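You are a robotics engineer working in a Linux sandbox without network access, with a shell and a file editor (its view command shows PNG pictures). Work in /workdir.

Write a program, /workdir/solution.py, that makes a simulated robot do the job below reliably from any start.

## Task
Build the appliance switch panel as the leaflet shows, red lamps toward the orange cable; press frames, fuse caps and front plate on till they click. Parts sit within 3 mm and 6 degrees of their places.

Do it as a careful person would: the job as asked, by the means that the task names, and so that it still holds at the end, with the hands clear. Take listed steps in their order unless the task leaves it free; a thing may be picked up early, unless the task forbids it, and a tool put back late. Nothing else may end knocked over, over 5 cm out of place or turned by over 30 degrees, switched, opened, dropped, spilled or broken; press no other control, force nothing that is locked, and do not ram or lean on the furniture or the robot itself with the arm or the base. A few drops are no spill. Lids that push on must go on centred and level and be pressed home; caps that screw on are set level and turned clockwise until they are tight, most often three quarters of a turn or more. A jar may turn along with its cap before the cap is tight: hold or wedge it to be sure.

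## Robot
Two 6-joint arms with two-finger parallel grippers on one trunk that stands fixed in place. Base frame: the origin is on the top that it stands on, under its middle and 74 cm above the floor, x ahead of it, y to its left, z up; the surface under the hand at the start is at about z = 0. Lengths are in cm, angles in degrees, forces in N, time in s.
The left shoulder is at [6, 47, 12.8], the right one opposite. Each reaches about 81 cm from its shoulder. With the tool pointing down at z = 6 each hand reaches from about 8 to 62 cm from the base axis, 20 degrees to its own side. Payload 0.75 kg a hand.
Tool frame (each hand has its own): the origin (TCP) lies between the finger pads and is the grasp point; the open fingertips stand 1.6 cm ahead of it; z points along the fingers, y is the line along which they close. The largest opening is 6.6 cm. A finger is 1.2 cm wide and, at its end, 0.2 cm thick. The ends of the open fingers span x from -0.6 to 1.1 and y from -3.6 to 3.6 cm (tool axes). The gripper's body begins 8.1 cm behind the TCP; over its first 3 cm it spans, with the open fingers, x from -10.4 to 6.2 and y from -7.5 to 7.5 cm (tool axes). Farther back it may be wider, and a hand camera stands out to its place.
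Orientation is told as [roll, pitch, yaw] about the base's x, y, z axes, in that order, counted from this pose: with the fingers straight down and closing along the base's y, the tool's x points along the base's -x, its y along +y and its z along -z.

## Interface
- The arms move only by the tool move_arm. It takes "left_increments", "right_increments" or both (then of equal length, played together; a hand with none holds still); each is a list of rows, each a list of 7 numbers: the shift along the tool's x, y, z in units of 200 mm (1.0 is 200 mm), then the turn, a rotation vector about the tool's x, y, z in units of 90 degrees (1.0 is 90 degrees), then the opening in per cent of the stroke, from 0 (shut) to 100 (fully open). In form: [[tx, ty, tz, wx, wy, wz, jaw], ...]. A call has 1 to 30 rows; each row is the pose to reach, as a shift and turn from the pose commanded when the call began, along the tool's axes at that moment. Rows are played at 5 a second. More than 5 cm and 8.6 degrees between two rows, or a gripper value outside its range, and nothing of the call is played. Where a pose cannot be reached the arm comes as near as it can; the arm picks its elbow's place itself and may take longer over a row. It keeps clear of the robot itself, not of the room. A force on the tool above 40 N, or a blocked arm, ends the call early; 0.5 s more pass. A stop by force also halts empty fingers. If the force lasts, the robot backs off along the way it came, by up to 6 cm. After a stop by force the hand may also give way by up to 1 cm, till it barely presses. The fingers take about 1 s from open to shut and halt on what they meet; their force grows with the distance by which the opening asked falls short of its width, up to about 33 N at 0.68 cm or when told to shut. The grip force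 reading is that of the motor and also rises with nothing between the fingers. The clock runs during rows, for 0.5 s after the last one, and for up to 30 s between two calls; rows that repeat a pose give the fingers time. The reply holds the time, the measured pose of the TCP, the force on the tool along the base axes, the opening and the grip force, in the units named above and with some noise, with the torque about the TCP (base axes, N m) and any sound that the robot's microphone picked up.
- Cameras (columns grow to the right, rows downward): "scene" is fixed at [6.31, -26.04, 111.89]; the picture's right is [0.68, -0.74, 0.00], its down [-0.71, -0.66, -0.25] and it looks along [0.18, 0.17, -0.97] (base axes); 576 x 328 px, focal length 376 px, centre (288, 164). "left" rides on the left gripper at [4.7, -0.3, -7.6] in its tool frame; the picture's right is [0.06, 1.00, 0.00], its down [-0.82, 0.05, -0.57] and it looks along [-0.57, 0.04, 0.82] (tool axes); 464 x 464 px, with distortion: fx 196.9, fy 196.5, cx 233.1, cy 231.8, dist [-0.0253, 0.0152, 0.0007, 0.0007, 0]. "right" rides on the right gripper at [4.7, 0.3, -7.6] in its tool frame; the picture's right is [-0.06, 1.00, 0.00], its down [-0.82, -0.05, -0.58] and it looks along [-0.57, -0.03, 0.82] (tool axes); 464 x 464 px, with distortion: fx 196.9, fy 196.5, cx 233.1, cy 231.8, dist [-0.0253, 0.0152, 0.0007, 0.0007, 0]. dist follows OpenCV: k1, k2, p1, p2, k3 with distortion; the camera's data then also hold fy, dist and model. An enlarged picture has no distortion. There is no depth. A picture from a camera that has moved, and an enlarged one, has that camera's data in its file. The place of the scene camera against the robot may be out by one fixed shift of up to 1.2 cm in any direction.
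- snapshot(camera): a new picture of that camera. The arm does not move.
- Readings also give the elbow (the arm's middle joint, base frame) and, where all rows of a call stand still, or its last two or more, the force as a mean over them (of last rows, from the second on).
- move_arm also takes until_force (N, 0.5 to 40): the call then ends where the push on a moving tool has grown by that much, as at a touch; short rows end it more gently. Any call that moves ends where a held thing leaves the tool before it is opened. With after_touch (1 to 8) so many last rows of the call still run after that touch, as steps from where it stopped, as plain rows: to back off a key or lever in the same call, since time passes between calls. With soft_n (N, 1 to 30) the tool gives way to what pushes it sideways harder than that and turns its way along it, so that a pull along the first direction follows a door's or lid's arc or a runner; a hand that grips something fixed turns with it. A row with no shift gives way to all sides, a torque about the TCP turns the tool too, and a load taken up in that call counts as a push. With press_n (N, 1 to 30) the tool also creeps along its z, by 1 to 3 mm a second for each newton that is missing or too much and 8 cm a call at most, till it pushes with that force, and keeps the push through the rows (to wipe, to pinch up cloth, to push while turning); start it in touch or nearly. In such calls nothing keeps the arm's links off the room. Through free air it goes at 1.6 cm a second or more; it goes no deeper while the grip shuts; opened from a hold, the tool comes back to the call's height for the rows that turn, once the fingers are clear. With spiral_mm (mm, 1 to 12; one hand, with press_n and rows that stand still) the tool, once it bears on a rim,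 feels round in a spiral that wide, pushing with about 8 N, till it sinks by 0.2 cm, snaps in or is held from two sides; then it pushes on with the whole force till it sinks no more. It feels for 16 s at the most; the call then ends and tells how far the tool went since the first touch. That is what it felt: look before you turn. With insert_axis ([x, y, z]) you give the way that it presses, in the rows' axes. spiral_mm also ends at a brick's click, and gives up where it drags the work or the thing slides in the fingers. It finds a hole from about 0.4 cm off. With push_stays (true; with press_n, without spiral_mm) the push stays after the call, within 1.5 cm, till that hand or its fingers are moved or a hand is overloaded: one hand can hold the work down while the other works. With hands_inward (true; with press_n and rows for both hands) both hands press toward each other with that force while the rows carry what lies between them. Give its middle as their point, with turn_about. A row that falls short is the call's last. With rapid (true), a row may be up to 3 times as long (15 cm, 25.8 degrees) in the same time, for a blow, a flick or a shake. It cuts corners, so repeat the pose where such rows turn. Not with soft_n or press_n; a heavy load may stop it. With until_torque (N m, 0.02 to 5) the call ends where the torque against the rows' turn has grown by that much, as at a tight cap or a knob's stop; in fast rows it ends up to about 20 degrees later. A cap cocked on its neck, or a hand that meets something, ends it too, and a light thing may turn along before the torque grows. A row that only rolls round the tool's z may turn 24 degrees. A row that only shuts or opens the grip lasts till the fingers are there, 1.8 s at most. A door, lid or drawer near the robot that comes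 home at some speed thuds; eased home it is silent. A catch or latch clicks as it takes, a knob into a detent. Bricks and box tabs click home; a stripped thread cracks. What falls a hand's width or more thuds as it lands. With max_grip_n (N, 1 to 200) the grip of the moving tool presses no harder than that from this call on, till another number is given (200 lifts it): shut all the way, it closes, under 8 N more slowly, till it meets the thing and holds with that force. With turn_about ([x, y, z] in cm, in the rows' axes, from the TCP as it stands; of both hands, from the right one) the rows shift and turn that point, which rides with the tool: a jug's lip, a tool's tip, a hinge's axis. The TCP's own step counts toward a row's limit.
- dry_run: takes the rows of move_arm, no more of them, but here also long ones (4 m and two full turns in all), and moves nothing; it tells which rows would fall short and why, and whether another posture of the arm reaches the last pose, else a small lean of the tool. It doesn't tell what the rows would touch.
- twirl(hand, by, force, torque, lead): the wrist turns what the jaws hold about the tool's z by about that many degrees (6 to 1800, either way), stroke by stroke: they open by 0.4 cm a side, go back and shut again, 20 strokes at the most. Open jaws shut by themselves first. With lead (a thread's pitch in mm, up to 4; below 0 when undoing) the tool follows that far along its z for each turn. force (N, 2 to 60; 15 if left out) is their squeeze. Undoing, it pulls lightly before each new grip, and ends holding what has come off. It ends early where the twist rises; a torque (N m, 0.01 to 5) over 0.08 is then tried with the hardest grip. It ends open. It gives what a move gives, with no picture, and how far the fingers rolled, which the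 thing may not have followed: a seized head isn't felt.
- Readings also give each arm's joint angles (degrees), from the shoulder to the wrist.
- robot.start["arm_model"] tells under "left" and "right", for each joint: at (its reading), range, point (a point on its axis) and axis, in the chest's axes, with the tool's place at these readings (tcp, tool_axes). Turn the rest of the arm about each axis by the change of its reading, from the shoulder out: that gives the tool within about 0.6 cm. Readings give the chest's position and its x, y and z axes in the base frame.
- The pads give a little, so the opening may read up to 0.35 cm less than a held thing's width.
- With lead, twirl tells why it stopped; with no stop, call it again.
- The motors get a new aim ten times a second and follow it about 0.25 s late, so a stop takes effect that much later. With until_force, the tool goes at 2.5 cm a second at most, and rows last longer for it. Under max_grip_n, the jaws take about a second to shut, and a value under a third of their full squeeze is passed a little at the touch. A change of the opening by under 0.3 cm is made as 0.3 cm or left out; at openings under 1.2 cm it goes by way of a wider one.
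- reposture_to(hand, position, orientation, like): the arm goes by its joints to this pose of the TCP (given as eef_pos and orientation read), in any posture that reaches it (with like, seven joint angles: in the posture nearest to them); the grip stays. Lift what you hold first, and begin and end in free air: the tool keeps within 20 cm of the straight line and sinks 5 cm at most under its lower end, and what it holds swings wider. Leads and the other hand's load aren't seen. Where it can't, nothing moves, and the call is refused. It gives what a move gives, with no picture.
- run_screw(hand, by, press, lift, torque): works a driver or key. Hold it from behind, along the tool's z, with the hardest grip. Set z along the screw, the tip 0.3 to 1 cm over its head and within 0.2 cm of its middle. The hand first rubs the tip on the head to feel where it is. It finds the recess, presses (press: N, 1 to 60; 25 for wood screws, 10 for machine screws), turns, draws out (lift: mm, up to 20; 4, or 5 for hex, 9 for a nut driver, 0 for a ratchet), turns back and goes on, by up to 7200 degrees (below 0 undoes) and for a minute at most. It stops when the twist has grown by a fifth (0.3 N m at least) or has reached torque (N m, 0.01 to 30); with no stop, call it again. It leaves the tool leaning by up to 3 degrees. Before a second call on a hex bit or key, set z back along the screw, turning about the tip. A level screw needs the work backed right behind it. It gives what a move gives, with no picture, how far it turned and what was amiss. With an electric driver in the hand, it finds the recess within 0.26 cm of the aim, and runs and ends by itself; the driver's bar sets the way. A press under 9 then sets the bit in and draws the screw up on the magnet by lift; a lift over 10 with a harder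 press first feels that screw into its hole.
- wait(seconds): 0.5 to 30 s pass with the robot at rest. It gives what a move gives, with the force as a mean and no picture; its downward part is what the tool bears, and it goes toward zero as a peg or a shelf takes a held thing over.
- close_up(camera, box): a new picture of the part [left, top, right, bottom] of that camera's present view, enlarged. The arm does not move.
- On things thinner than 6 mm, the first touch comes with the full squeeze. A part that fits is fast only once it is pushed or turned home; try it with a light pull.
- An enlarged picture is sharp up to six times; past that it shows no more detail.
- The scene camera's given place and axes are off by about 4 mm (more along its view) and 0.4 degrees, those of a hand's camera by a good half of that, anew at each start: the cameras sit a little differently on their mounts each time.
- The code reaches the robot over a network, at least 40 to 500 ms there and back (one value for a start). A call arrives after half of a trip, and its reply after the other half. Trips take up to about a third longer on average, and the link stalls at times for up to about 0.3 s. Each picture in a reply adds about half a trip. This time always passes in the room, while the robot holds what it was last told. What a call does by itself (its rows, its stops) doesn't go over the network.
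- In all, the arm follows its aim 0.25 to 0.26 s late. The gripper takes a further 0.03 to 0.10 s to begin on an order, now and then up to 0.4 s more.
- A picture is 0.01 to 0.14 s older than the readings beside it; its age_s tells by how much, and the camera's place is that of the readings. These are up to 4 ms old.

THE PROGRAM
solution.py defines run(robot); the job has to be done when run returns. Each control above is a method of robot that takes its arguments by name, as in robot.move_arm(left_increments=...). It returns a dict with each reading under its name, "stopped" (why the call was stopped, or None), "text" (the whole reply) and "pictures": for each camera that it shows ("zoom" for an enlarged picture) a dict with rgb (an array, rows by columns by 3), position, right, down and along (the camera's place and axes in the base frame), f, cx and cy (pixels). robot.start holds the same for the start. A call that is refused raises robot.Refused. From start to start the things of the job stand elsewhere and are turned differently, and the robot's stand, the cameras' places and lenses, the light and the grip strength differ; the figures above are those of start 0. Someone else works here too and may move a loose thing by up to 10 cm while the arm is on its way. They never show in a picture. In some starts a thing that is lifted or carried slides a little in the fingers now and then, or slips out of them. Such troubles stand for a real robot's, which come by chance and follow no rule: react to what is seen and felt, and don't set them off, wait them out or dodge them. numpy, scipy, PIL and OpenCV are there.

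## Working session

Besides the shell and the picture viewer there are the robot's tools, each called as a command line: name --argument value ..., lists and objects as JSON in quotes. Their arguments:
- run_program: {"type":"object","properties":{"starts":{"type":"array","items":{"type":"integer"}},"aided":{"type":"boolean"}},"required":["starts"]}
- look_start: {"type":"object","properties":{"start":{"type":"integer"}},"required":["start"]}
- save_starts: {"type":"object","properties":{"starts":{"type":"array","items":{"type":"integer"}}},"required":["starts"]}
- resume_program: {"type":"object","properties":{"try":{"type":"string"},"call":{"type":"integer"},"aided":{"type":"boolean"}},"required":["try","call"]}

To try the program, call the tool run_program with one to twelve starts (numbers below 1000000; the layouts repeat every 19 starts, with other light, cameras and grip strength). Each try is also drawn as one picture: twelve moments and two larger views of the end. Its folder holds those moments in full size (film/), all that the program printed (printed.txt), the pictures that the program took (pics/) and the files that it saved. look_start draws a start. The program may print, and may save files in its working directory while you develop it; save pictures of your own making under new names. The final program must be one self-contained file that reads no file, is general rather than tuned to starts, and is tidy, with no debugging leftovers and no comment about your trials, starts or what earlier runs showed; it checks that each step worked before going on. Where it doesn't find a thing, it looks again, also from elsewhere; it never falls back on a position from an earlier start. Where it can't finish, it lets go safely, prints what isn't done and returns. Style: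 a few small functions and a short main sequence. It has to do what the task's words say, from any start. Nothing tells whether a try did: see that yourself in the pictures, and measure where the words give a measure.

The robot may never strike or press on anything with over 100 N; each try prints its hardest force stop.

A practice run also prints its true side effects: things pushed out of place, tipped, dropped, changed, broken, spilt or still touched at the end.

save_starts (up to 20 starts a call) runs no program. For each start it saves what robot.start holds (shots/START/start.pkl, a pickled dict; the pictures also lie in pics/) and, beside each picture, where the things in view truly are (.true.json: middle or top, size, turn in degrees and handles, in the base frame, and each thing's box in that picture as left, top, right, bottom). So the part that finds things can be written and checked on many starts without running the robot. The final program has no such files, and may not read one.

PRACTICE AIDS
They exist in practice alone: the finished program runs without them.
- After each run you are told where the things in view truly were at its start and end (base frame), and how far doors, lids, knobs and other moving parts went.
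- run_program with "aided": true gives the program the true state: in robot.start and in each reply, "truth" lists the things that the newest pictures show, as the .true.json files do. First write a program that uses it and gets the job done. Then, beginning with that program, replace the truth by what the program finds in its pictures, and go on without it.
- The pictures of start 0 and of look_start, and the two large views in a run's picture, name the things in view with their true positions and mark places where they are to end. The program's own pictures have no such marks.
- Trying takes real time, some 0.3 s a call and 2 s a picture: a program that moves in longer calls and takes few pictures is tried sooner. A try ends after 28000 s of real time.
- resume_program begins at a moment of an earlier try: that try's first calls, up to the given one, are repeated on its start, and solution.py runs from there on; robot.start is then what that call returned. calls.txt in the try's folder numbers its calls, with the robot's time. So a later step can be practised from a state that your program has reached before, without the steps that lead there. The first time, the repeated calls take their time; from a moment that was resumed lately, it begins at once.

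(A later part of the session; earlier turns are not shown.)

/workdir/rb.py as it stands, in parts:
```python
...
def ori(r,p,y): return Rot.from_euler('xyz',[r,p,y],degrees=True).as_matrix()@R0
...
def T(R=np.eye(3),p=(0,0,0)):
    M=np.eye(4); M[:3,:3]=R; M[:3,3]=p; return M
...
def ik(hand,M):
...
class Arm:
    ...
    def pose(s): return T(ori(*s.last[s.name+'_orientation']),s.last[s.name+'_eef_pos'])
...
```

View /workdir/pics/m.png

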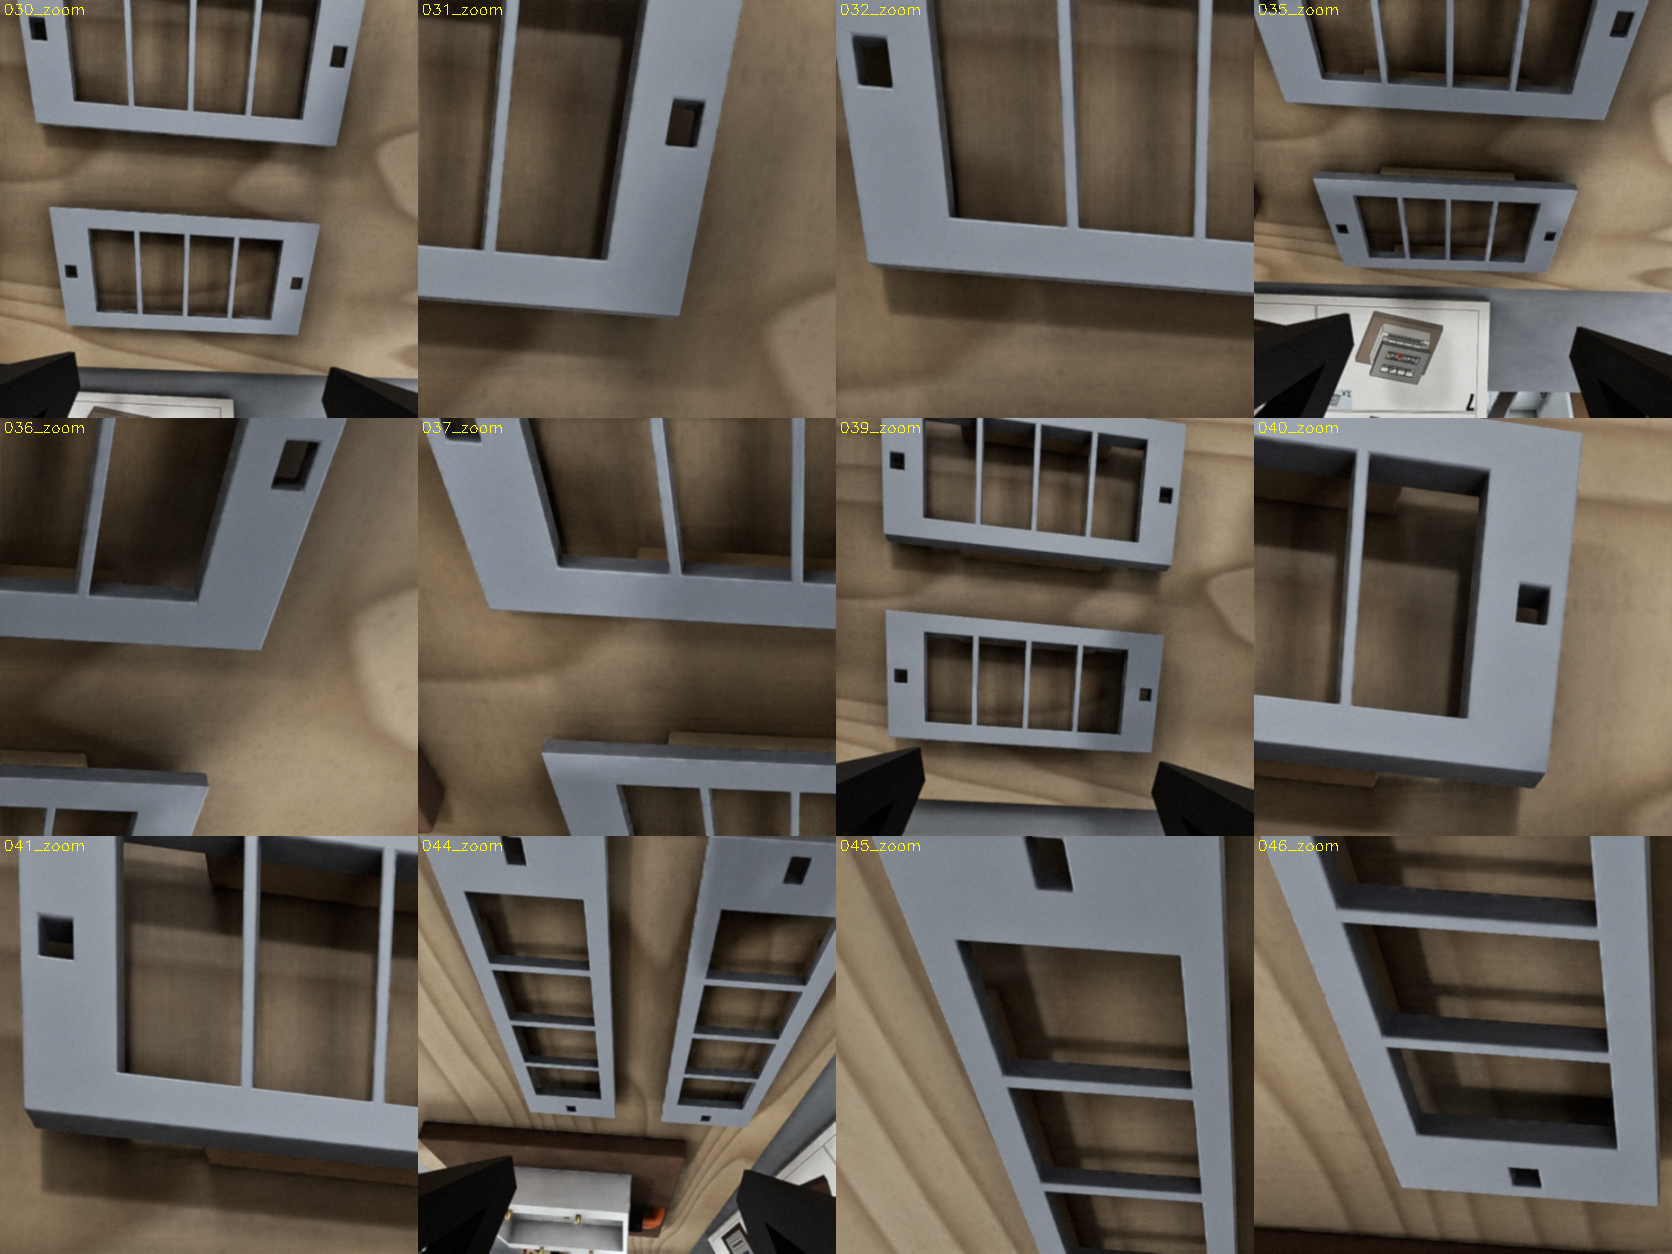

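View /workdir/pics/m2.png

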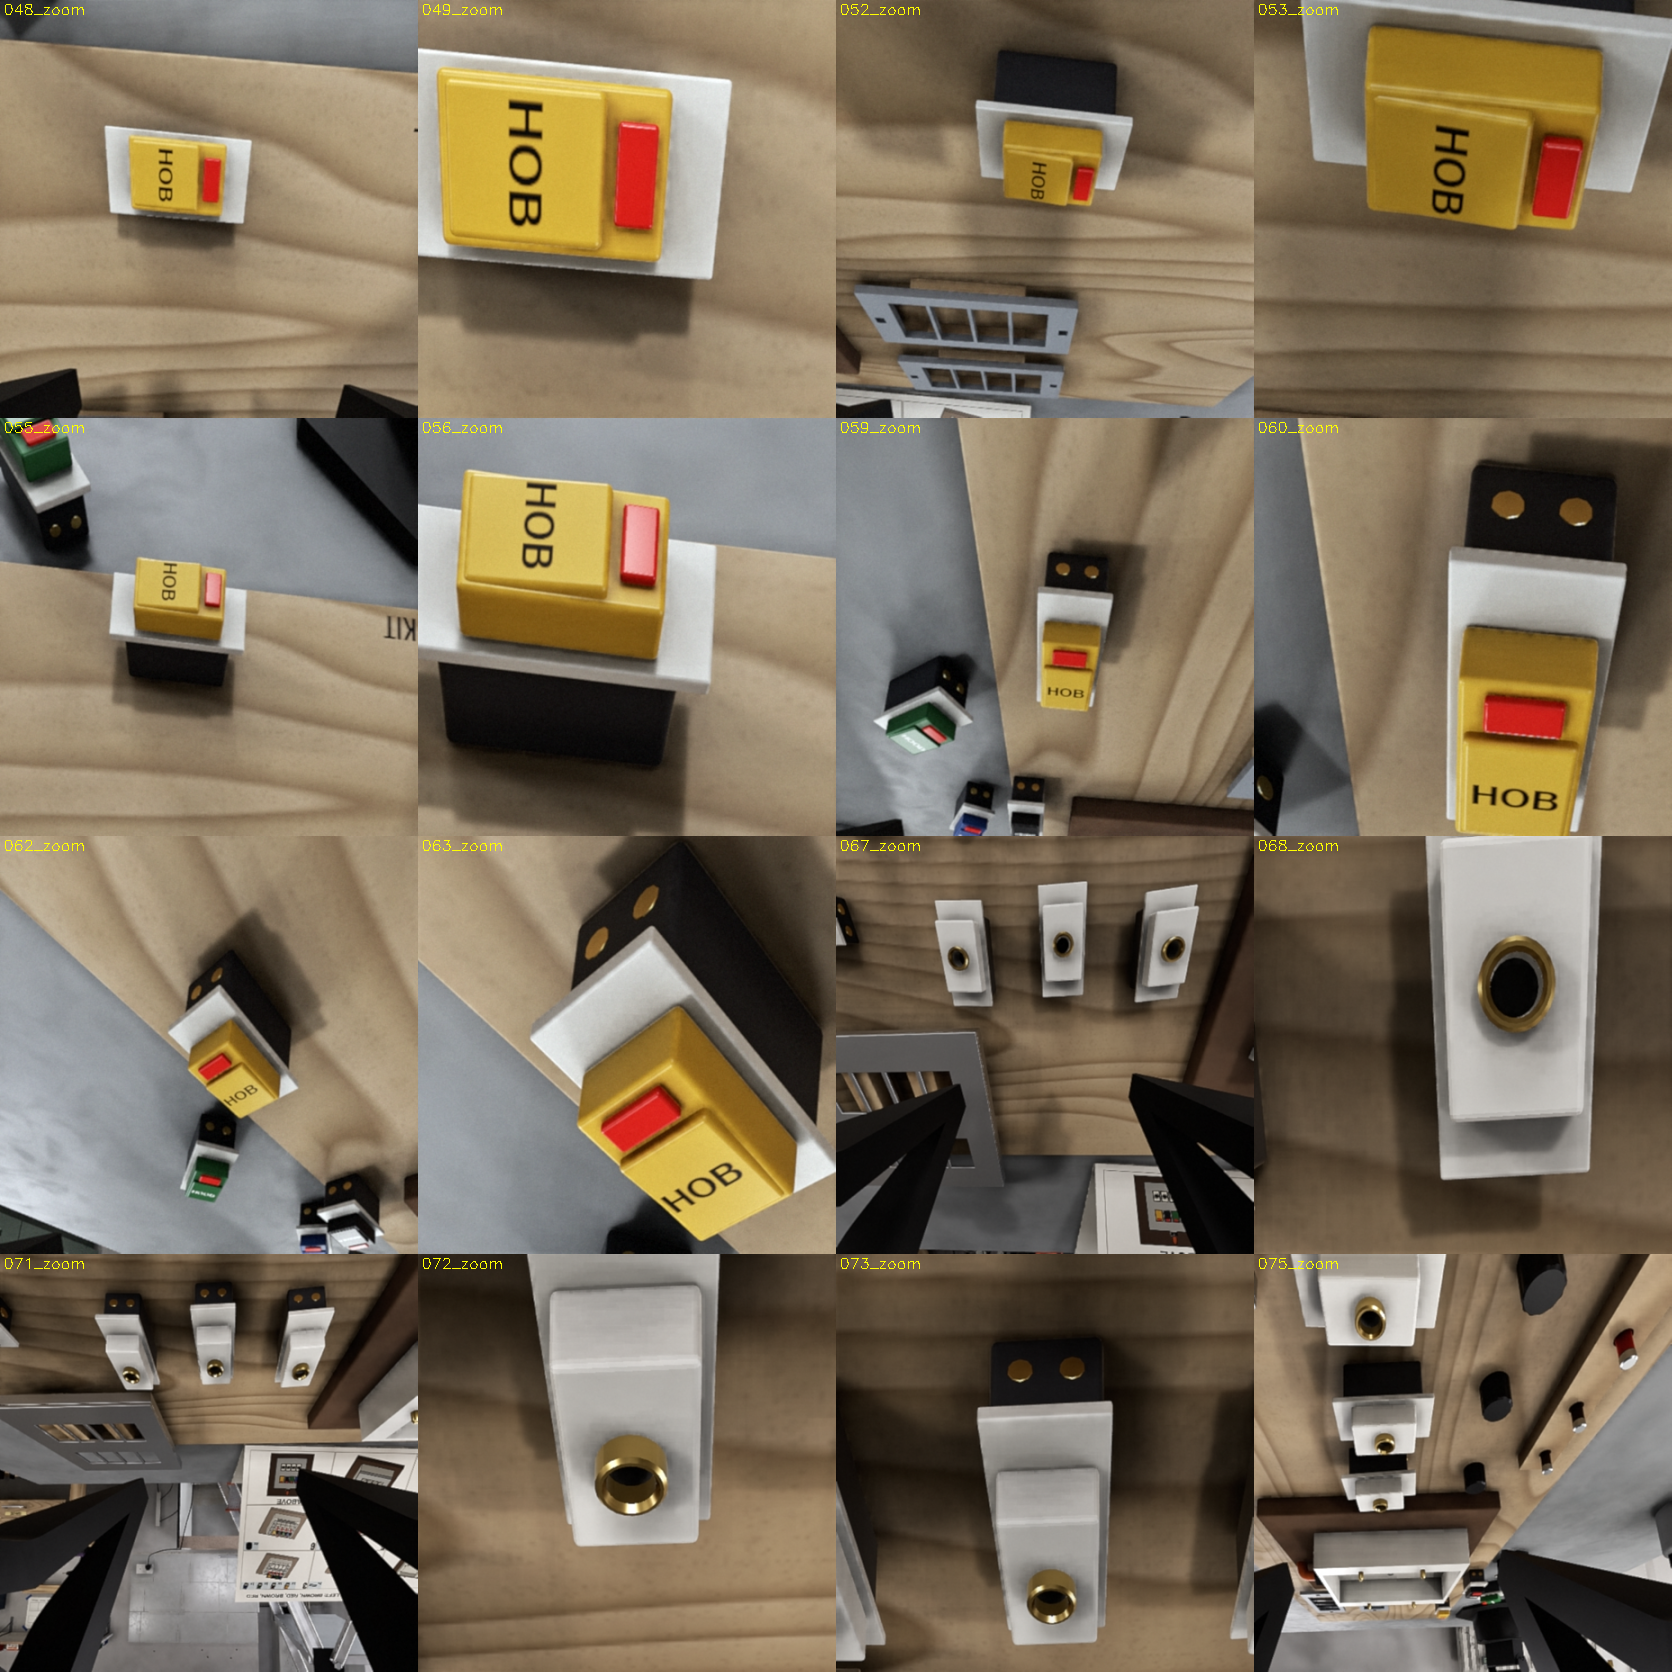

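View /workdir/pics/m3.png

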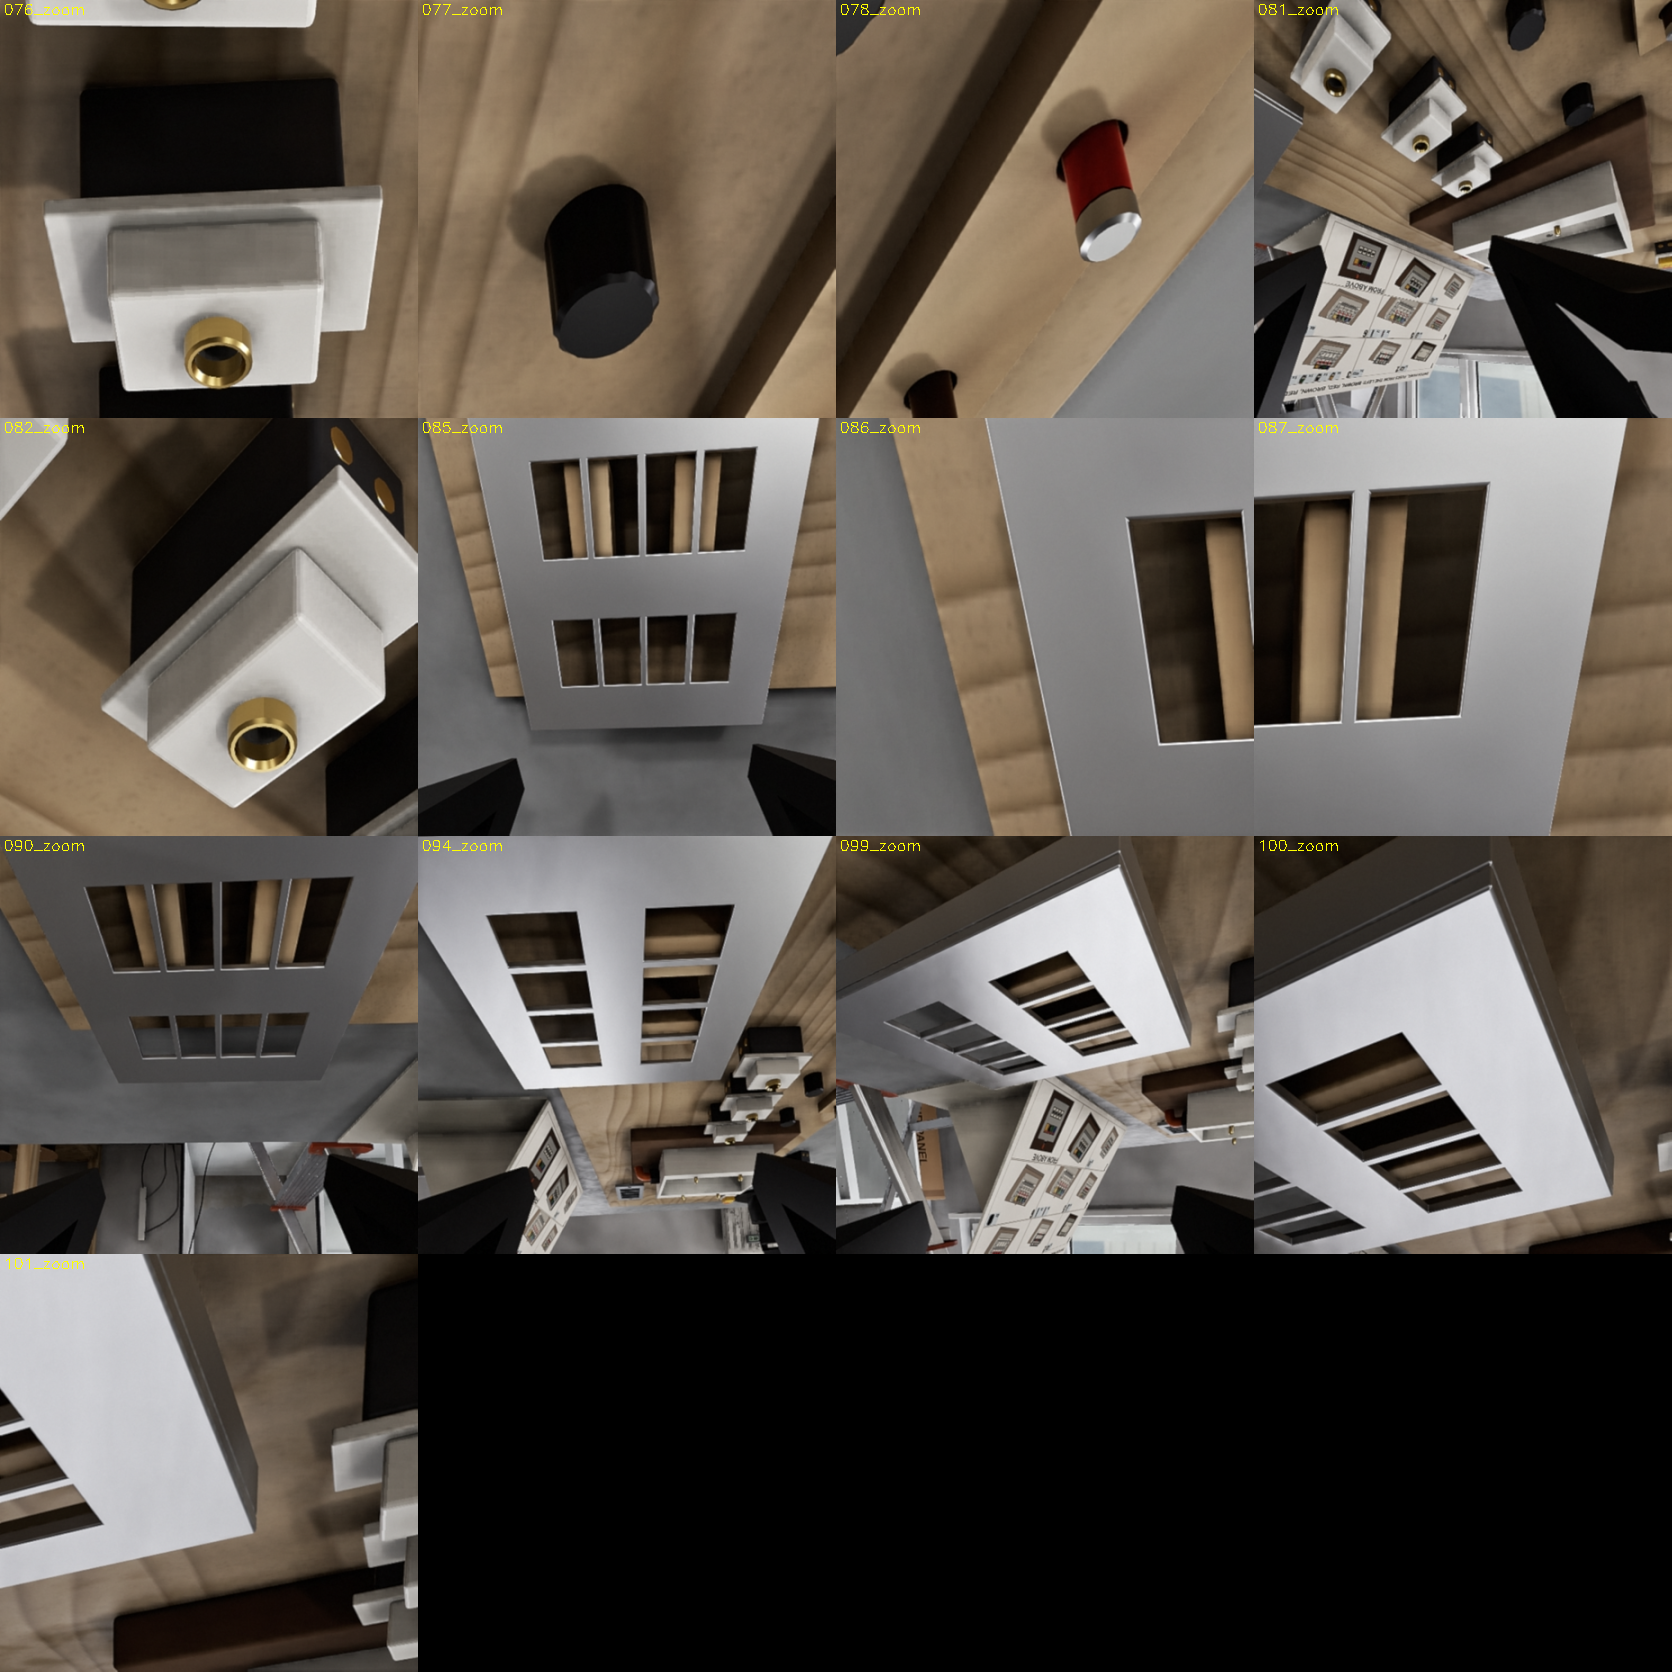

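```bash
cd /workdir; cat runs/006_start5/pics/049_zoom.json; echo; cat > solution.py <<'EOF'
import sys; sys.path.insert(0,'/workdir')
from rb import *
def run(robot):
    t0=time.time(); log=[]
    L=Arm(robot,'left'); R=Arm(robot,'right')
    cmd={'left':L.pose(),'right':R.pose()}
    def go(A,M,hold=1,tag=''):
        D=np.linalg.inv(cmd[A.name])@M; d=D[:3,3]; w=np.degrees(Rot.from_matrix(D[:3,:3]).as_rotvec())
        n=int(max(1,np.ceil(np.linalg.norm(d)/3),np.ceil(np.linalg.norm(w)/8)))
        rows=[[float(x) for x in list(d*k/n/20)+list(w*k/n/90)+[A.jaw]] for k in range(1,n+1)]
        A.last=robot.move_arm(**{A.name+'_increments':rows+[rows[-1]]*hold}); cmd[A.name]=M
        log.append((A.name,tag,M,A.pose(),{k:v for k,v in A.last.items() if k not in('pictures','truth')}))
    go(R,T(ori(0,0,0),[30,-35,25]))
    go(L,T(ori(0,-55,0),[40,8,24]))
    robot.close_up(camera='left',box=[60,0,400,340])
    M0=T(ori(0,-15,-60),[33,8,15])
    go(L,M0)
    for ax in range(3):
        for s in (.2,.4,.6,.8,1.2,1.6,1.4,1.2,1.0,.8,.6,.4,.2,0,-.2,-.4,-.6,-1):
            M=M0.copy(); M[ax,3]+=s; go(L,M,0,'ax%d'%ax)
    for k in range(3):
        L.last=robot.wait(seconds=2); log.append(('left','wait',cmd['left'],L.pose(),{k:v for k,v in L.last.items() if k not in('pictures','truth')}))
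    pickle.dump(log,open('log.pkl','wb'))
    print('real',t0,time.time())
EOF
```

```text
{"position": [22.69, 31.57, 21.32], "right": [-0.0574, 0.9984, -0.0008], "down": [0.8113, 0.0471, 0.5826], "along": [0.5817, 0.0327, -0.8127], "f": 1038.9, "cx": 243.9, "cy": 952.0, "age_s": 0.035}
```

run_program --starts '[3,4,10,12]'

```text
start 3: the program ran to its end; ended at 62 s after 61 calls; force stops 0; side effects: none; picture: runs/007_start3/film.png
truly, at the start (base frame, cm): fridge switch module middle [20.2, 12.9, 3.1], turned 158.0 degrees; fuse module middle [34.3, -14.0, 3.3], turned -86.0 degrees; cartridge fuse middle [23.0, -15.1, 2.5], turned -90.0 degrees; hood switch module middle [20.5, 28.4, 3.1], turned 91.0 degrees; fuse module middle [36.2, -19.6, 3.3], turned -113.0 degrees; cartridge fuse middle [23.0, -22.3, 2.5], turned -90.0 degrees; washer switch module middle [13.7, 6.0, 1.9], turned -71.0 degrees; fuse module middle [31.1, -40.3, 3.3], turned 50.0 degrees; cartridge fuse middle [23.0, -18.7, 2.5], turned -90.0 degrees; hob switch module middle [24.7, 19.0, 3.1], turned 82.0 degrees; fuse module middle [32.3, -30.2, 3.3], turned 15.0 degrees; cartridge fuse middle [23.0, -25.9, 2.5], turned -90.0 degrees; grid frame middle [45.5, 22.0, 2.3], turned -90.0 degrees; grid frame middle [36.7, 22.0, 2.3], turned -90.0 degrees; fuse cap middle [27.7, -14.0, 2.1], turned -90.0 degrees; fuse cap middle [27.7, -19.2, 2.1], turned -90.0 degrees
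truly, at the end (base frame, cm): fridge switch module middle [20.2, 12.9, 3.1], turned 158.0 degrees; fuse module middle [34.3, -14.0, 3.3], turned -86.0 degrees; cartridge fuse middle [23.0, -15.1, 2.5], turned -90.0 degrees; hood switch module middle [20.5, 28.4, 3.1], turned 91.0 degrees; fuse module middle [36.2, -19.6, 3.3], turned -113.0 degrees; cartridge fuse middle [23.0, -22.3, 2.5], turned -90.0 degrees; washer switch module middle [13.7, 6.0, 1.9], turned -71.0 degrees; fuse module middle [31.1, -40.3, 3.3], turned 50.0 degrees; cartridge fuse middle [23.0, -18.7, 2.5], turned -90.0 degrees; hob switch module middle [24.7, 19.0, 3.1], turned 82.0 degrees; fuse module middle [32.3, -30.2, 3.3], turned 15.0 degrees; cartridge fuse middle [23.0, -25.9, 2.5], turned -90.0 degrees; grid frame middle [45.5, 22.0, 2.3], turned -90.0 degrees; grid frame middle [36.7, 22.0, 2.3], turned -90.0 degrees; fuse cap middle [27.7, -14.0, 2.1], turned -90.0 degrees; fuse cap middle [27.7, -19.2, 2.1], turned -90.0 degrees
real 1798543599.1257393 1798543659.4141343

start 4: the program ran to its end; ended at 64 s after 61 calls; force stops 0; side effects: none; picture: runs/007_start4/film.png
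truly, at the start (base frame, cm): fridge switch module middle [17.2, 25.3, 2.4], turned -63.0 degrees; fuse module middle [34.3, -9.0, 3.3], turned -86.0 degrees; cartridge fuse middle [23.0, -10.1, 2.5], turned -90.0 degrees; hood switch module middle [15.5, 11.8, 1.2], turned -156.0 degrees; fuse module middle [35.7, -14.8, 3.3], turned -116.0 degrees; cartridge fuse middle [23.0, -17.3, 2.5], turned -90.0 degrees; washer switch module middle [16.3, -6.5, 1.9], turned -62.0 degrees; fuse module middle [32.2, -24.0, 3.3], turned 170.0 degrees; cartridge fuse middle [23.0, -13.7, 2.5], turned -90.0 degrees; hob switch module middle [20.1, 33.7, 3.1], turned -86.0 degrees; fuse module middle [32.5, -34.4, 3.3], turned 145.0 degrees; cartridge fuse middle [23.0, -20.9, 2.5], turned -90.0 degrees; grid frame middle [45.5, 27.0, 2.3], turned -90.0 degrees; grid frame middle [36.7, 27.0, 2.3], turned -90.0 degrees; fuse cap middle [27.7, -9.0, 2.1], turned -90.0 degrees; fuse cap middle [27.7, -14.2, 2.1], turned -90.0 degrees
truly, at the end (base frame, cm): fridge switch module middle [17.2, 25.3, 2.4], turned -63.0 degrees; fuse module middle [34.3, -9.0, 3.3], turned -86.0 degrees; cartridge fuse middle [23.0, -10.1, 2.5], turned -90.0 degrees; hood switch module middle [15.5, 11.8, 1.2], turned -156.0 degrees; fuse module middle [35.7, -14.8, 3.3], turned -116.0 degrees; cartridge fuse middle [23.0, -17.3, 2.5], turned -90.0 degrees; washer switch module middle [16.3, -6.5, 1.9], turned -62.0 degrees; fuse module middle [32.2, -24.0, 3.3], turned 170.0 degrees; cartridge fuse middle [23.0, -13.7, 2.5], turned -90.0 degrees; hob switch module middle [20.1, 33.7, 3.1], turned -86.0 degrees; fuse module middle [32.5, -34.4, 3.3], turned 145.0 degrees; cartridge fuse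 middle [23.0, -20.9, 2.5], turned -90.0 degrees; grid frame middle [45.5, 27.0, 2.3], turned -90.0 degrees; grid frame middle [36.7, 27.0, 2.3], turned -90.0 degrees; fuse cap middle [27.7, -9.0, 2.1], turned -90.0 degrees; fuse cap middle [27.7, -14.2, 2.1], turned -90.0 degrees
real 1798543599.1449618 1798543662.850204

start 10: the program ran to its end; ended at 75 s after 61 calls; force stops 0; side effects: none; picture: runs/007_start10/film.png
truly, at the start (base frame, cm): fridge switch module middle [29.2, 33.8, 3.1], turned -165.0 degrees; fuse module middle [42.1, -31.2, 3.3], turned -42.0 degrees; cartridge fuse middle [23.0, -25.1, 2.5], turned -90.0 degrees; hood switch module middle [21.4, 20.2, 3.1], turned 83.0 degrees; fuse module middle [35.1, -30.9, 3.3], turned -99.0 degrees; cartridge fuse middle [23.0, -32.3, 2.5], turned -90.0 degrees; washer switch module middle [14.5, -14.9, 1.9], turned -13.0 degrees; fuse module middle [33.9, -23.4, 3.3], turned -177.0 degrees; cartridge fuse middle [23.0, -28.7, 2.5], turned -90.0 degrees; hob switch module middle [15.7, 30.0, 1.2], turned 148.0 degrees; fuse module middle [34.5, -38.1, 3.3], turned 9.0 degrees; cartridge fuse middle [23.0, -35.9, 2.5], turned -90.0 degrees; grid frame middle [45.5, 12.0, 2.3], turned -90.0 degrees; grid frame middle [36.7, 12.0, 2.3], turned -90.0 degrees; fuse cap middle [27.7, -24.0, 2.1], turned -90.0 degrees; fuse cap middle [27.7, -29.2, 2.1], turned -90.0 degrees
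truly, at the end (base frame, cm): fridge switch module middle [29.2, 33.8, 3.1], turned -165.0 degrees; fuse module middle [42.1, -31.2, 3.3], turned -42.0 degrees; cartridge fuse middle [23.0, -25.1, 2.5], turned -90.0 degrees; hood switch module middle [21.4, 20.2, 3.1], turned 83.0 degrees; fuse module middle [35.1, -30.9, 3.3], turned -99.0 degrees; cartridge fuse middle [23.0, -32.3, 2.5], turned -90.0 degrees; washer switch module middle [14.5, -14.9, 1.9], turned -13.0 degrees; fuse module middle [33.9, -23.4, 3.3], turned -177.0 degrees; cartridge fuse middle [23.0, -28.7, 2.5], turned -90.0 degrees; hob switch module middle [15.7, 30.0, 1.2], turned 148.0 degrees; fuse module middle [34.5, -38.1, 3.3], turned 9.0 degrees; cartridge fuse middle [23.0, -35.9, 2.5], turned -90.0 degrees; grid frame middle [45.5, 12.0, 2.3], turned -90.0 degrees; grid frame middle [36.7, 12.0, 2.3], turned -90.0 degrees; fuse cap middle [27.7, -24.0, 2.1], turned -90.0 degrees; fuse cap middle [27.7, -29.2, 2.1], turned -90.0 degrees
real 1798543598.0440092 1798543669.0381868

start 12: the program ran to its end; ended at 59 s after 61 calls; force stops 0; side effects: none; picture: runs/007_start12/film.png
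truly, at the start (base frame, cm): fridge switch module middle [22.8, 40.1, 3.1], turned -1.0 degrees; fuse module middle [32.5, -14.2, 3.3], turned 32.0 degrees; cartridge fuse middle [23.0, -15.1, 2.5], turned -90.0 degrees; hood switch module middle [28.0, 40.0, 3.1], turned 11.0 degrees; fuse module middle [33.9, -19.6, 3.3], turned -89.0 degrees; cartridge fuse middle [23.0, -22.3, 2.5], turned -90.0 degrees; washer switch module middle [16.0, 17.0, 2.3], turned -96.0 degrees; fuse module middle [30.3, -38.1, 3.3], turned 21.0 degrees; cartridge fuse middle [23.0, -18.7, 2.5], turned -90.0 degrees; hob switch module middle [17.2, 30.4, 2.4], turned -73.0 degrees; fuse module middle [33.8, -24.3, 3.3], turned -69.0 degrees; cartridge fuse middle [23.0, -25.9, 2.5], turned -90.0 degrees; grid frame middle [45.5, 22.0, 2.3], turned -90.0 degrees; grid frame middle [36.7, 22.0, 2.3], turned -90.0 degrees; fuse cap middle [27.7, -14.0, 2.1], turned -90.0 degrees; fuse cap middle [27.7, -19.2, 2.1], turned -90.0 degrees
truly, at the end (base frame, cm): fridge switch module middle [22.8, 40.1, 3.1], turned -1.0 degrees; fuse module middle [32.5, -14.2, 3.3], turned 32.0 degrees; cartridge fuse middle [23.0, -15.1, 2.5], turned -90.0 degrees; hood switch module middle [28.0, 40.0, 3.1], turned 11.0 degrees; fuse module middle [33.9, -19.6, 3.3], turned -89.0 degrees; cartridge fuse middle [23.0, -22.3, 2.5], turned -90.0 degrees; washer switch module middle [16.0, 17.0, 2.3], turned -96.0 degrees; fuse module middle [30.3, -38.1, 3.3], turned 21.0 degrees; cartridge fuse middle [23.0, -18.7, 2.5], turned -90.0 degrees; hob switch module middle [17.2, 30.4, 2.4], turned -73.0 degrees; fuse module middle [33.8, -24.3, 3.3], turned -69.0 degrees; cartridge fuse middle [23.0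, -25.9, 2.5], turned -90.0 degrees; grid frame middle [45.5, 22.0, 2.3], turned -90.0 degrees; grid frame middle [36.7, 22.0, 2.3], turned -90.0 degrees; fuse cap middle [27.7, -14.0, 2.1], turned -90.0 degrees; fuse cap middle [27.7, -19.2, 2.1], turned -90.0 degrees
real 1798543599.0624926 1798543655.82845
```

```bash
cd /workdir; cat > /tmp/a.py <<'EOF'
import sys; sys.path.insert(0,'/workdir')
from rb import *
np.set_printoptions(precision=2,suppress=True,linewidth=200)
for s in (3,):
    log=pickle.load(open(f'/workdir/runs/007_start{s}/log.pkl','rb'))
    for h,tag,M,P,r in log[2:]:
        qc=ik(h,M)[0][[0,1,3,4,5,6]]; qm=ik(h,P)[0][[0,1,3,4,5,6]]
        print(tag,M[:3,3],P[:3,3],'e',qc-qm,'F',r[h+'_contact_force'],r['time'])
for s in (4,10,12):
    log=pickle.load(open(f'/workdir/runs/007_start{s}/log.pkl','rb'))
    E=np.array([ik(h,M)[0][[0,1,3,4,5,6]]-ik(h,P)[0][[0,1,3,4,5,6]] for h,tag,M,P,r in log[2:]])
    print(s,E.min(0),E.max(0))
EOF
python3 /tmp/a.py
```

```text
 [33.  8. 15.] [32.87  8.25 15.2 ] e [ 0.09  0.84 -0.88  0.13  0.43 -0.35] F [-3.7, 4.6, -2.2] 7.3
ax0 [33.2  8.  15. ] [32.96  8.22 15.18] e [-0.05  0.84 -0.92  0.08  0.37 -0.18] F [-4.5, 5.2, -1.6] 8.2
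ax0 [33.4  8.  15. ] [33.16  8.25 15.11] e [-0.06  0.81 -0.99  0.01  0.38  0.05] F [-3.3, 6.1, -1.9] 9.1
ax0 [33.6  8.  15. ] [33.3   8.15 15.13] e [-0.27  0.74 -0.85 -0.22  0.33  0.55] F [-3.8, 5.2, -2.5] 9.9
ax0 [33.8  8.  15. ] [33.46  8.16 15.16] e [-0.31  0.81 -0.9  -0.23  0.31  0.59] F [-4.1, 5.0, -1.8] 10.8
ax0 [34.2  8.  15. ] [33.89  8.1  15.07] e [-0.36  0.67 -0.87 -0.35  0.44  0.7 ] F [-3.5, 6.1, -2.0] 11.6
ax0 [34.6  8.  15. ] [34.31  8.16 15.11] e [-0.29  0.76 -0.93 -0.33  0.41  0.61] F [-3.6, 5.4, -2.1] 12.5
ax0 [34.4  8.  15. ] [34.36  8.12 15.1 ] e [-0.05  0.41 -0.43 -0.27  0.26  0.36] F [-0.9, 1.3, -0.7] 13.3
ax0 [34.2  8.  15. ] [34.26  8.02 15.1 ] e [ 0.02  0.13 -0.03 -0.14  0.12  0.24] F [1.1, -0.9, 1.8] 14.2
ax0 [34.  8. 15.] [34.16  7.99 15.04] e [ 0.09 -0.11  0.22 -0.16  0.01  0.28] F [1.5, -3.4, 0.0] 15.0
ax0 [33.8  8.  15. ] [33.87  7.93 14.91] e [-0.02 -0.27  0.24 -0.1  -0.06  0.35] F [3.5, -3.6, 1.7] 15.9
ax0 [33.6  8.  15. ] [33.68  7.98 14.7 ] e [ 0.01 -0.53  0.28 -0.14 -0.23  0.33] F [3.8, -5.2, 1.5] 16.7
ax0 [33.4  8.  15. ] [33.46  7.98 14.49] e [-0.02 -0.72  0.16 -0.16 -0.14  0.37] F [4.6, -6.1, 1.0] 17.6
ax0 [33.2  8.  15. ] [33.32  8.07 14.44] e [ 0.12 -0.72  0.09 -0.14 -0.16  0.22] F [4.8, -5.1, 0.1] 18.5
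ax0 [33.  8. 15.] [33.11  7.95 14.45] e [ 0.01 -0.89  0.36 -0.16 -0.25  0.34] F [3.8, -6.2, 0.3] 19.3
ax0 [32.8  8.  15. ] [32.95  8.08 14.4 ] e [ 0.16 -0.76  0.06 -0.12 -0.09  0.17] F [4.1, -6.0, 0.8] 20.2
ax0 [32.6  8.  15. ] [32.62  8.09 14.44] e [ 0.03 -0.59 -0.11 -0.15 -0.09  0.32] F [5.6, -5.5, 1.1] 21.0
ax0 [32.4  8.  15. ] [32.47  8.04 14.48] e [ 0.04 -0.7   0.13 -0.14 -0.22  0.3 ] F [4.9, -6.5, 0.5] 21.9
ax0 [32.  8. 15.] [32.02  8.03 14.42] e [-0.   -0.69 -0.01 -0.12 -0.09  0.24] F [4.6, -5.8, 0.8] 22.7
ax1 [33.   8.2 15. ] [32.79  8.44 14.61] e [-0.12  0.08 -0.78 -0.2   0.11  0.19] F [-0.5, 2.9, -1.8] 23.6
ax1 [33.   8.4 15. ] [32.83  8.45 14.64] e [-0.17 -0.18 -0.35 -0.1   0.04  0.2 ] F [0.6, -0.5, -0.6] 24.4
ax1 [33.   8.6 15. ] [32.96  8.53 14.66] e [-0.12 -0.5   0.14 -0.09 -0.13  0.15] F [3.6, -4.8, 0.7] 25.3
ax1 [33.   8.8 15. ] [32.91  8.77 14.39] e [-0.16 -0.68 -0.09 -0.13 -0.02  0.2 ] F [4.1, -6.1, -0.1] 26.1
ax1 [33.   9.2 15. ] [32.89  9.16 14.42] e [-0.19 -0.6  -0.17 -0.13  0.08  0.23] F [3.8, -6.5, 0.9] 27.0
ax1 [33.   9.6 15. ] [33.01  9.52 14.53] e [-0.09 -0.68  0.14 -0.1  -0.05  0.12] F [3.3, -6.6, 1.0] 27.9
ax1 [33.   9.4 15. ] [33.01  9.53 14.54] e [ 0.14 -0.37 -0.27  0.08  0.03 -0.19] F [2.3, -2.2, 0.1] 28.7
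ax1 [33.   9.2 15. ] [32.99  9.51 14.56] e [ 0.25 -0.07 -0.66  0.08  0.12 -0.2 ] F [0.9, 0.2, -2.1] 29.6
ax1 [33.  9. 15.] [32.96  9.29 14.77] e [ 0.21  0.2  -0.68  0.11  0.17 -0.17] F [-2.2, 3.0, -3.0] 30.4
ax1 [33.   8.8 15. ] [32.93  9.1  14.99] e [ 0.2   0.52 -0.76  0.15  0.22 -0.17] F [-2.4, 3.4, -2.6] 31.3
ax1 [33.   8.6 15. ] [32.96  8.97 15.22] e [ 0.3   0.81 -0.75  0.19  0.13 -0.28] F [-3.8, 4.9, -2.0] 32.1
ax1 [33.   8.4 15. ] [32.88  8.7  15.25] e [ 0.15  0.8  -0.69  0.15  0.07 -0.11] F [-3.0, 5.5, -2.6] 33.0
ax1 [33.   8.2 15. ] [32.87  8.5  15.27] e [ 0.14  0.82 -0.68  0.14  0.05 -0.1 ] F [-4.0, 5.7, -1.7] 33.8
ax1 [33.  8. 15.] [32.88  8.29 15.22] e [ 0.14  0.78 -0.72  0.14  0.13 -0.1 ] F [-4.0, 6.3, -1.4] 34.7
ax1 [33.   7.8 15. ] [32.96  8.03 15.21] e [ 0.18  0.59 -0.48  0.15  0.08 -0.14] F [-3.0, 4.2, -2.1] 35.5
ax1 [33.   7.6 15. ] [32.99  7.98 15.23] e [ 0.33  0.8  -0.75  0.2   0.13 -0.31] F [-3.9, 6.0, -2.5] 36.4
ax1 [33.   7.4 15. ] [33.07  7.76 15.27] e [ 0.35  0.71 -0.53  0.09  0.02 -0.28] F [-3.2, 4.6, -2.1] 37.2
ax1 [33.  7. 15.] [32.93  7.32 15.29] e [ 0.16  0.81 -0.65  0.03  0.04 -0.07] F [-3.4, 5.9, -2.2] 38.1
ax2 [33.   8.  15.2] [32.99  7.93 14.74] e [-0.09 -0.7   0.23 -0.1  -0.23  0.12] F [4.2, -5.9, 0.9] 39.0
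ax2 [33.   8.  15.4] [32.99  7.96 14.76] e [-0.07 -0.72 -0.09 -0.09  0.11  0.09] F [2.9, -4.8, -0.9] 39.8
ax2 [33.   8.  15.6] [32.93  8.09 14.78] e [-0.05 -0.7  -0.42 -0.11  0.12  0.07] F [1.1, -2.9, -3.0] 40.7
ax2 [33.   8.  15.8] [32.88  8.17 14.88] e [-0.05 -0.62 -0.72 -0.12  0.24  0.06] F [1.4, -1.5, -3.0] 41.5
ax2 [33.   8.  16.2] [32.87  8.18 15.25] e [-0.05 -0.64 -0.72 -0.13  0.17  0.08] F [0.6, 0.2, -4.1] 42.4
ax2 [33.   8.  16.6] [32.87  8.19 15.66] e [ 0.01 -0.61 -0.74  0.02  0.15 -0.15] F [-0.1, -1.7, -2.7] 43.2
ax2 [33.   8.  16.4] [32.87  8.18 15.7 ] e [ 0.   -0.55 -0.36  0.02 -0.29 -0.13] F [-0.6, -0.1, -3.2] 44.1
ax2 [33.   8.  16.2] [32.94  8.08 15.79] e [-0.03 -0.44 -0.03 -0.06 -0.33 -0.06] F [3.2, -3.7, 0.2] 45.0
ax2 [33.  8. 16.] [32.99  8.02 15.81] e [-0.   -0.33  0.19 -0.03 -0.36 -0.08] F [3.3, -3.8, 1.0] 45.8
ax2 [33.   8.  15.8] [33.02  8.   15.71] e [ 0.01 -0.3   0.32 -0.04 -0.42  0.01] F [3.5, -4.9, 1.5] 46.6
ax2 [33.   8.  15.6] [33.03  7.99 15.57] e [ 0.01 -0.24  0.34 -0.03 -0.4   0.  ] F [3.0, -4.4, 1.7] 47.5
ax2 [33.   8.  15.4] [33.    8.   15.48] e [-0.   -0.03  0.22 -0.01 -0.29  0.01] F [3.0, -4.2, 1.0] 48.4
ax2 [33.   8.  15.2] [33.05  7.95 15.37] e [-0.03 -0.06  0.42 -0.12 -0.35  0.09] F [2.4, -4.1, 1.5] 49.2
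ax2 [33.  8. 15.] [33.    8.01 15.13] e [-0.04  0.07  0.15 -0.13 -0.21  0.1 ] F [2.4, -4.0, 1.4] 50.1
ax2 [33.   8.  14.8] [33.    8.01 15.06] e [-0.04  0.19  0.22 -0.12 -0.3   0.1 ] F [1.8, -3.2, 1.6] 50.9
ax2 [33.   8.  14.6] [33.01  8.02 14.9 ] e [-0.02  0.21  0.27 -0.11 -0.37  0.08] F [2.5, -2.7, 1.9] 51.8
ax2 [33.   8.  14.4] [33.02  8.05 14.74] e [ 0.02  0.32  0.16 -0.09 -0.28  0.03] F [1.2, -1.9, 0.9] 52.6
ax2 [33.  8. 14.] [33.02  8.   14.54] e [-0.    0.51  0.23 -0.07 -0.23  0.05] F [0.6, -1.0, 1.7] 53.5
wait [33.  8. 14.] [33.01  8.05 14.43] e [ 0.02  0.5   0.06 -0.07 -0.14  0.03] F [0.7, -1.8, 0.8] 56.1
wait [33.  8. 14.] [32.99  8.07 14.38] e [ 0.01  0.53 -0.09 -0.07 -0.03  0.03] F [0.3, -1.0, 0.8] 58.8
wait [33.  8. 14.] [32.99  8.08 14.34] e [ 0.02  0.47 -0.06 -0.08 -0.1   0.03] F [-0.7, -0.6, 1.7] 61.4
4 [-0.31 -1.32 -0.76 -0.21 -0.58 -0.55] [0.42 0.57 0.71 0.25 0.64 0.19]
10 [-0.19 -0.78 -1.22  0.14 -0.36 -0.46] [0.44 0.99 0.27 0.51 0.49 0.31]
12 [-0.42 -1.02 -1.16 -0.39 -0.47 -0.29] [0.23 0.82 0.56 0.01 0.55 0.42]
```

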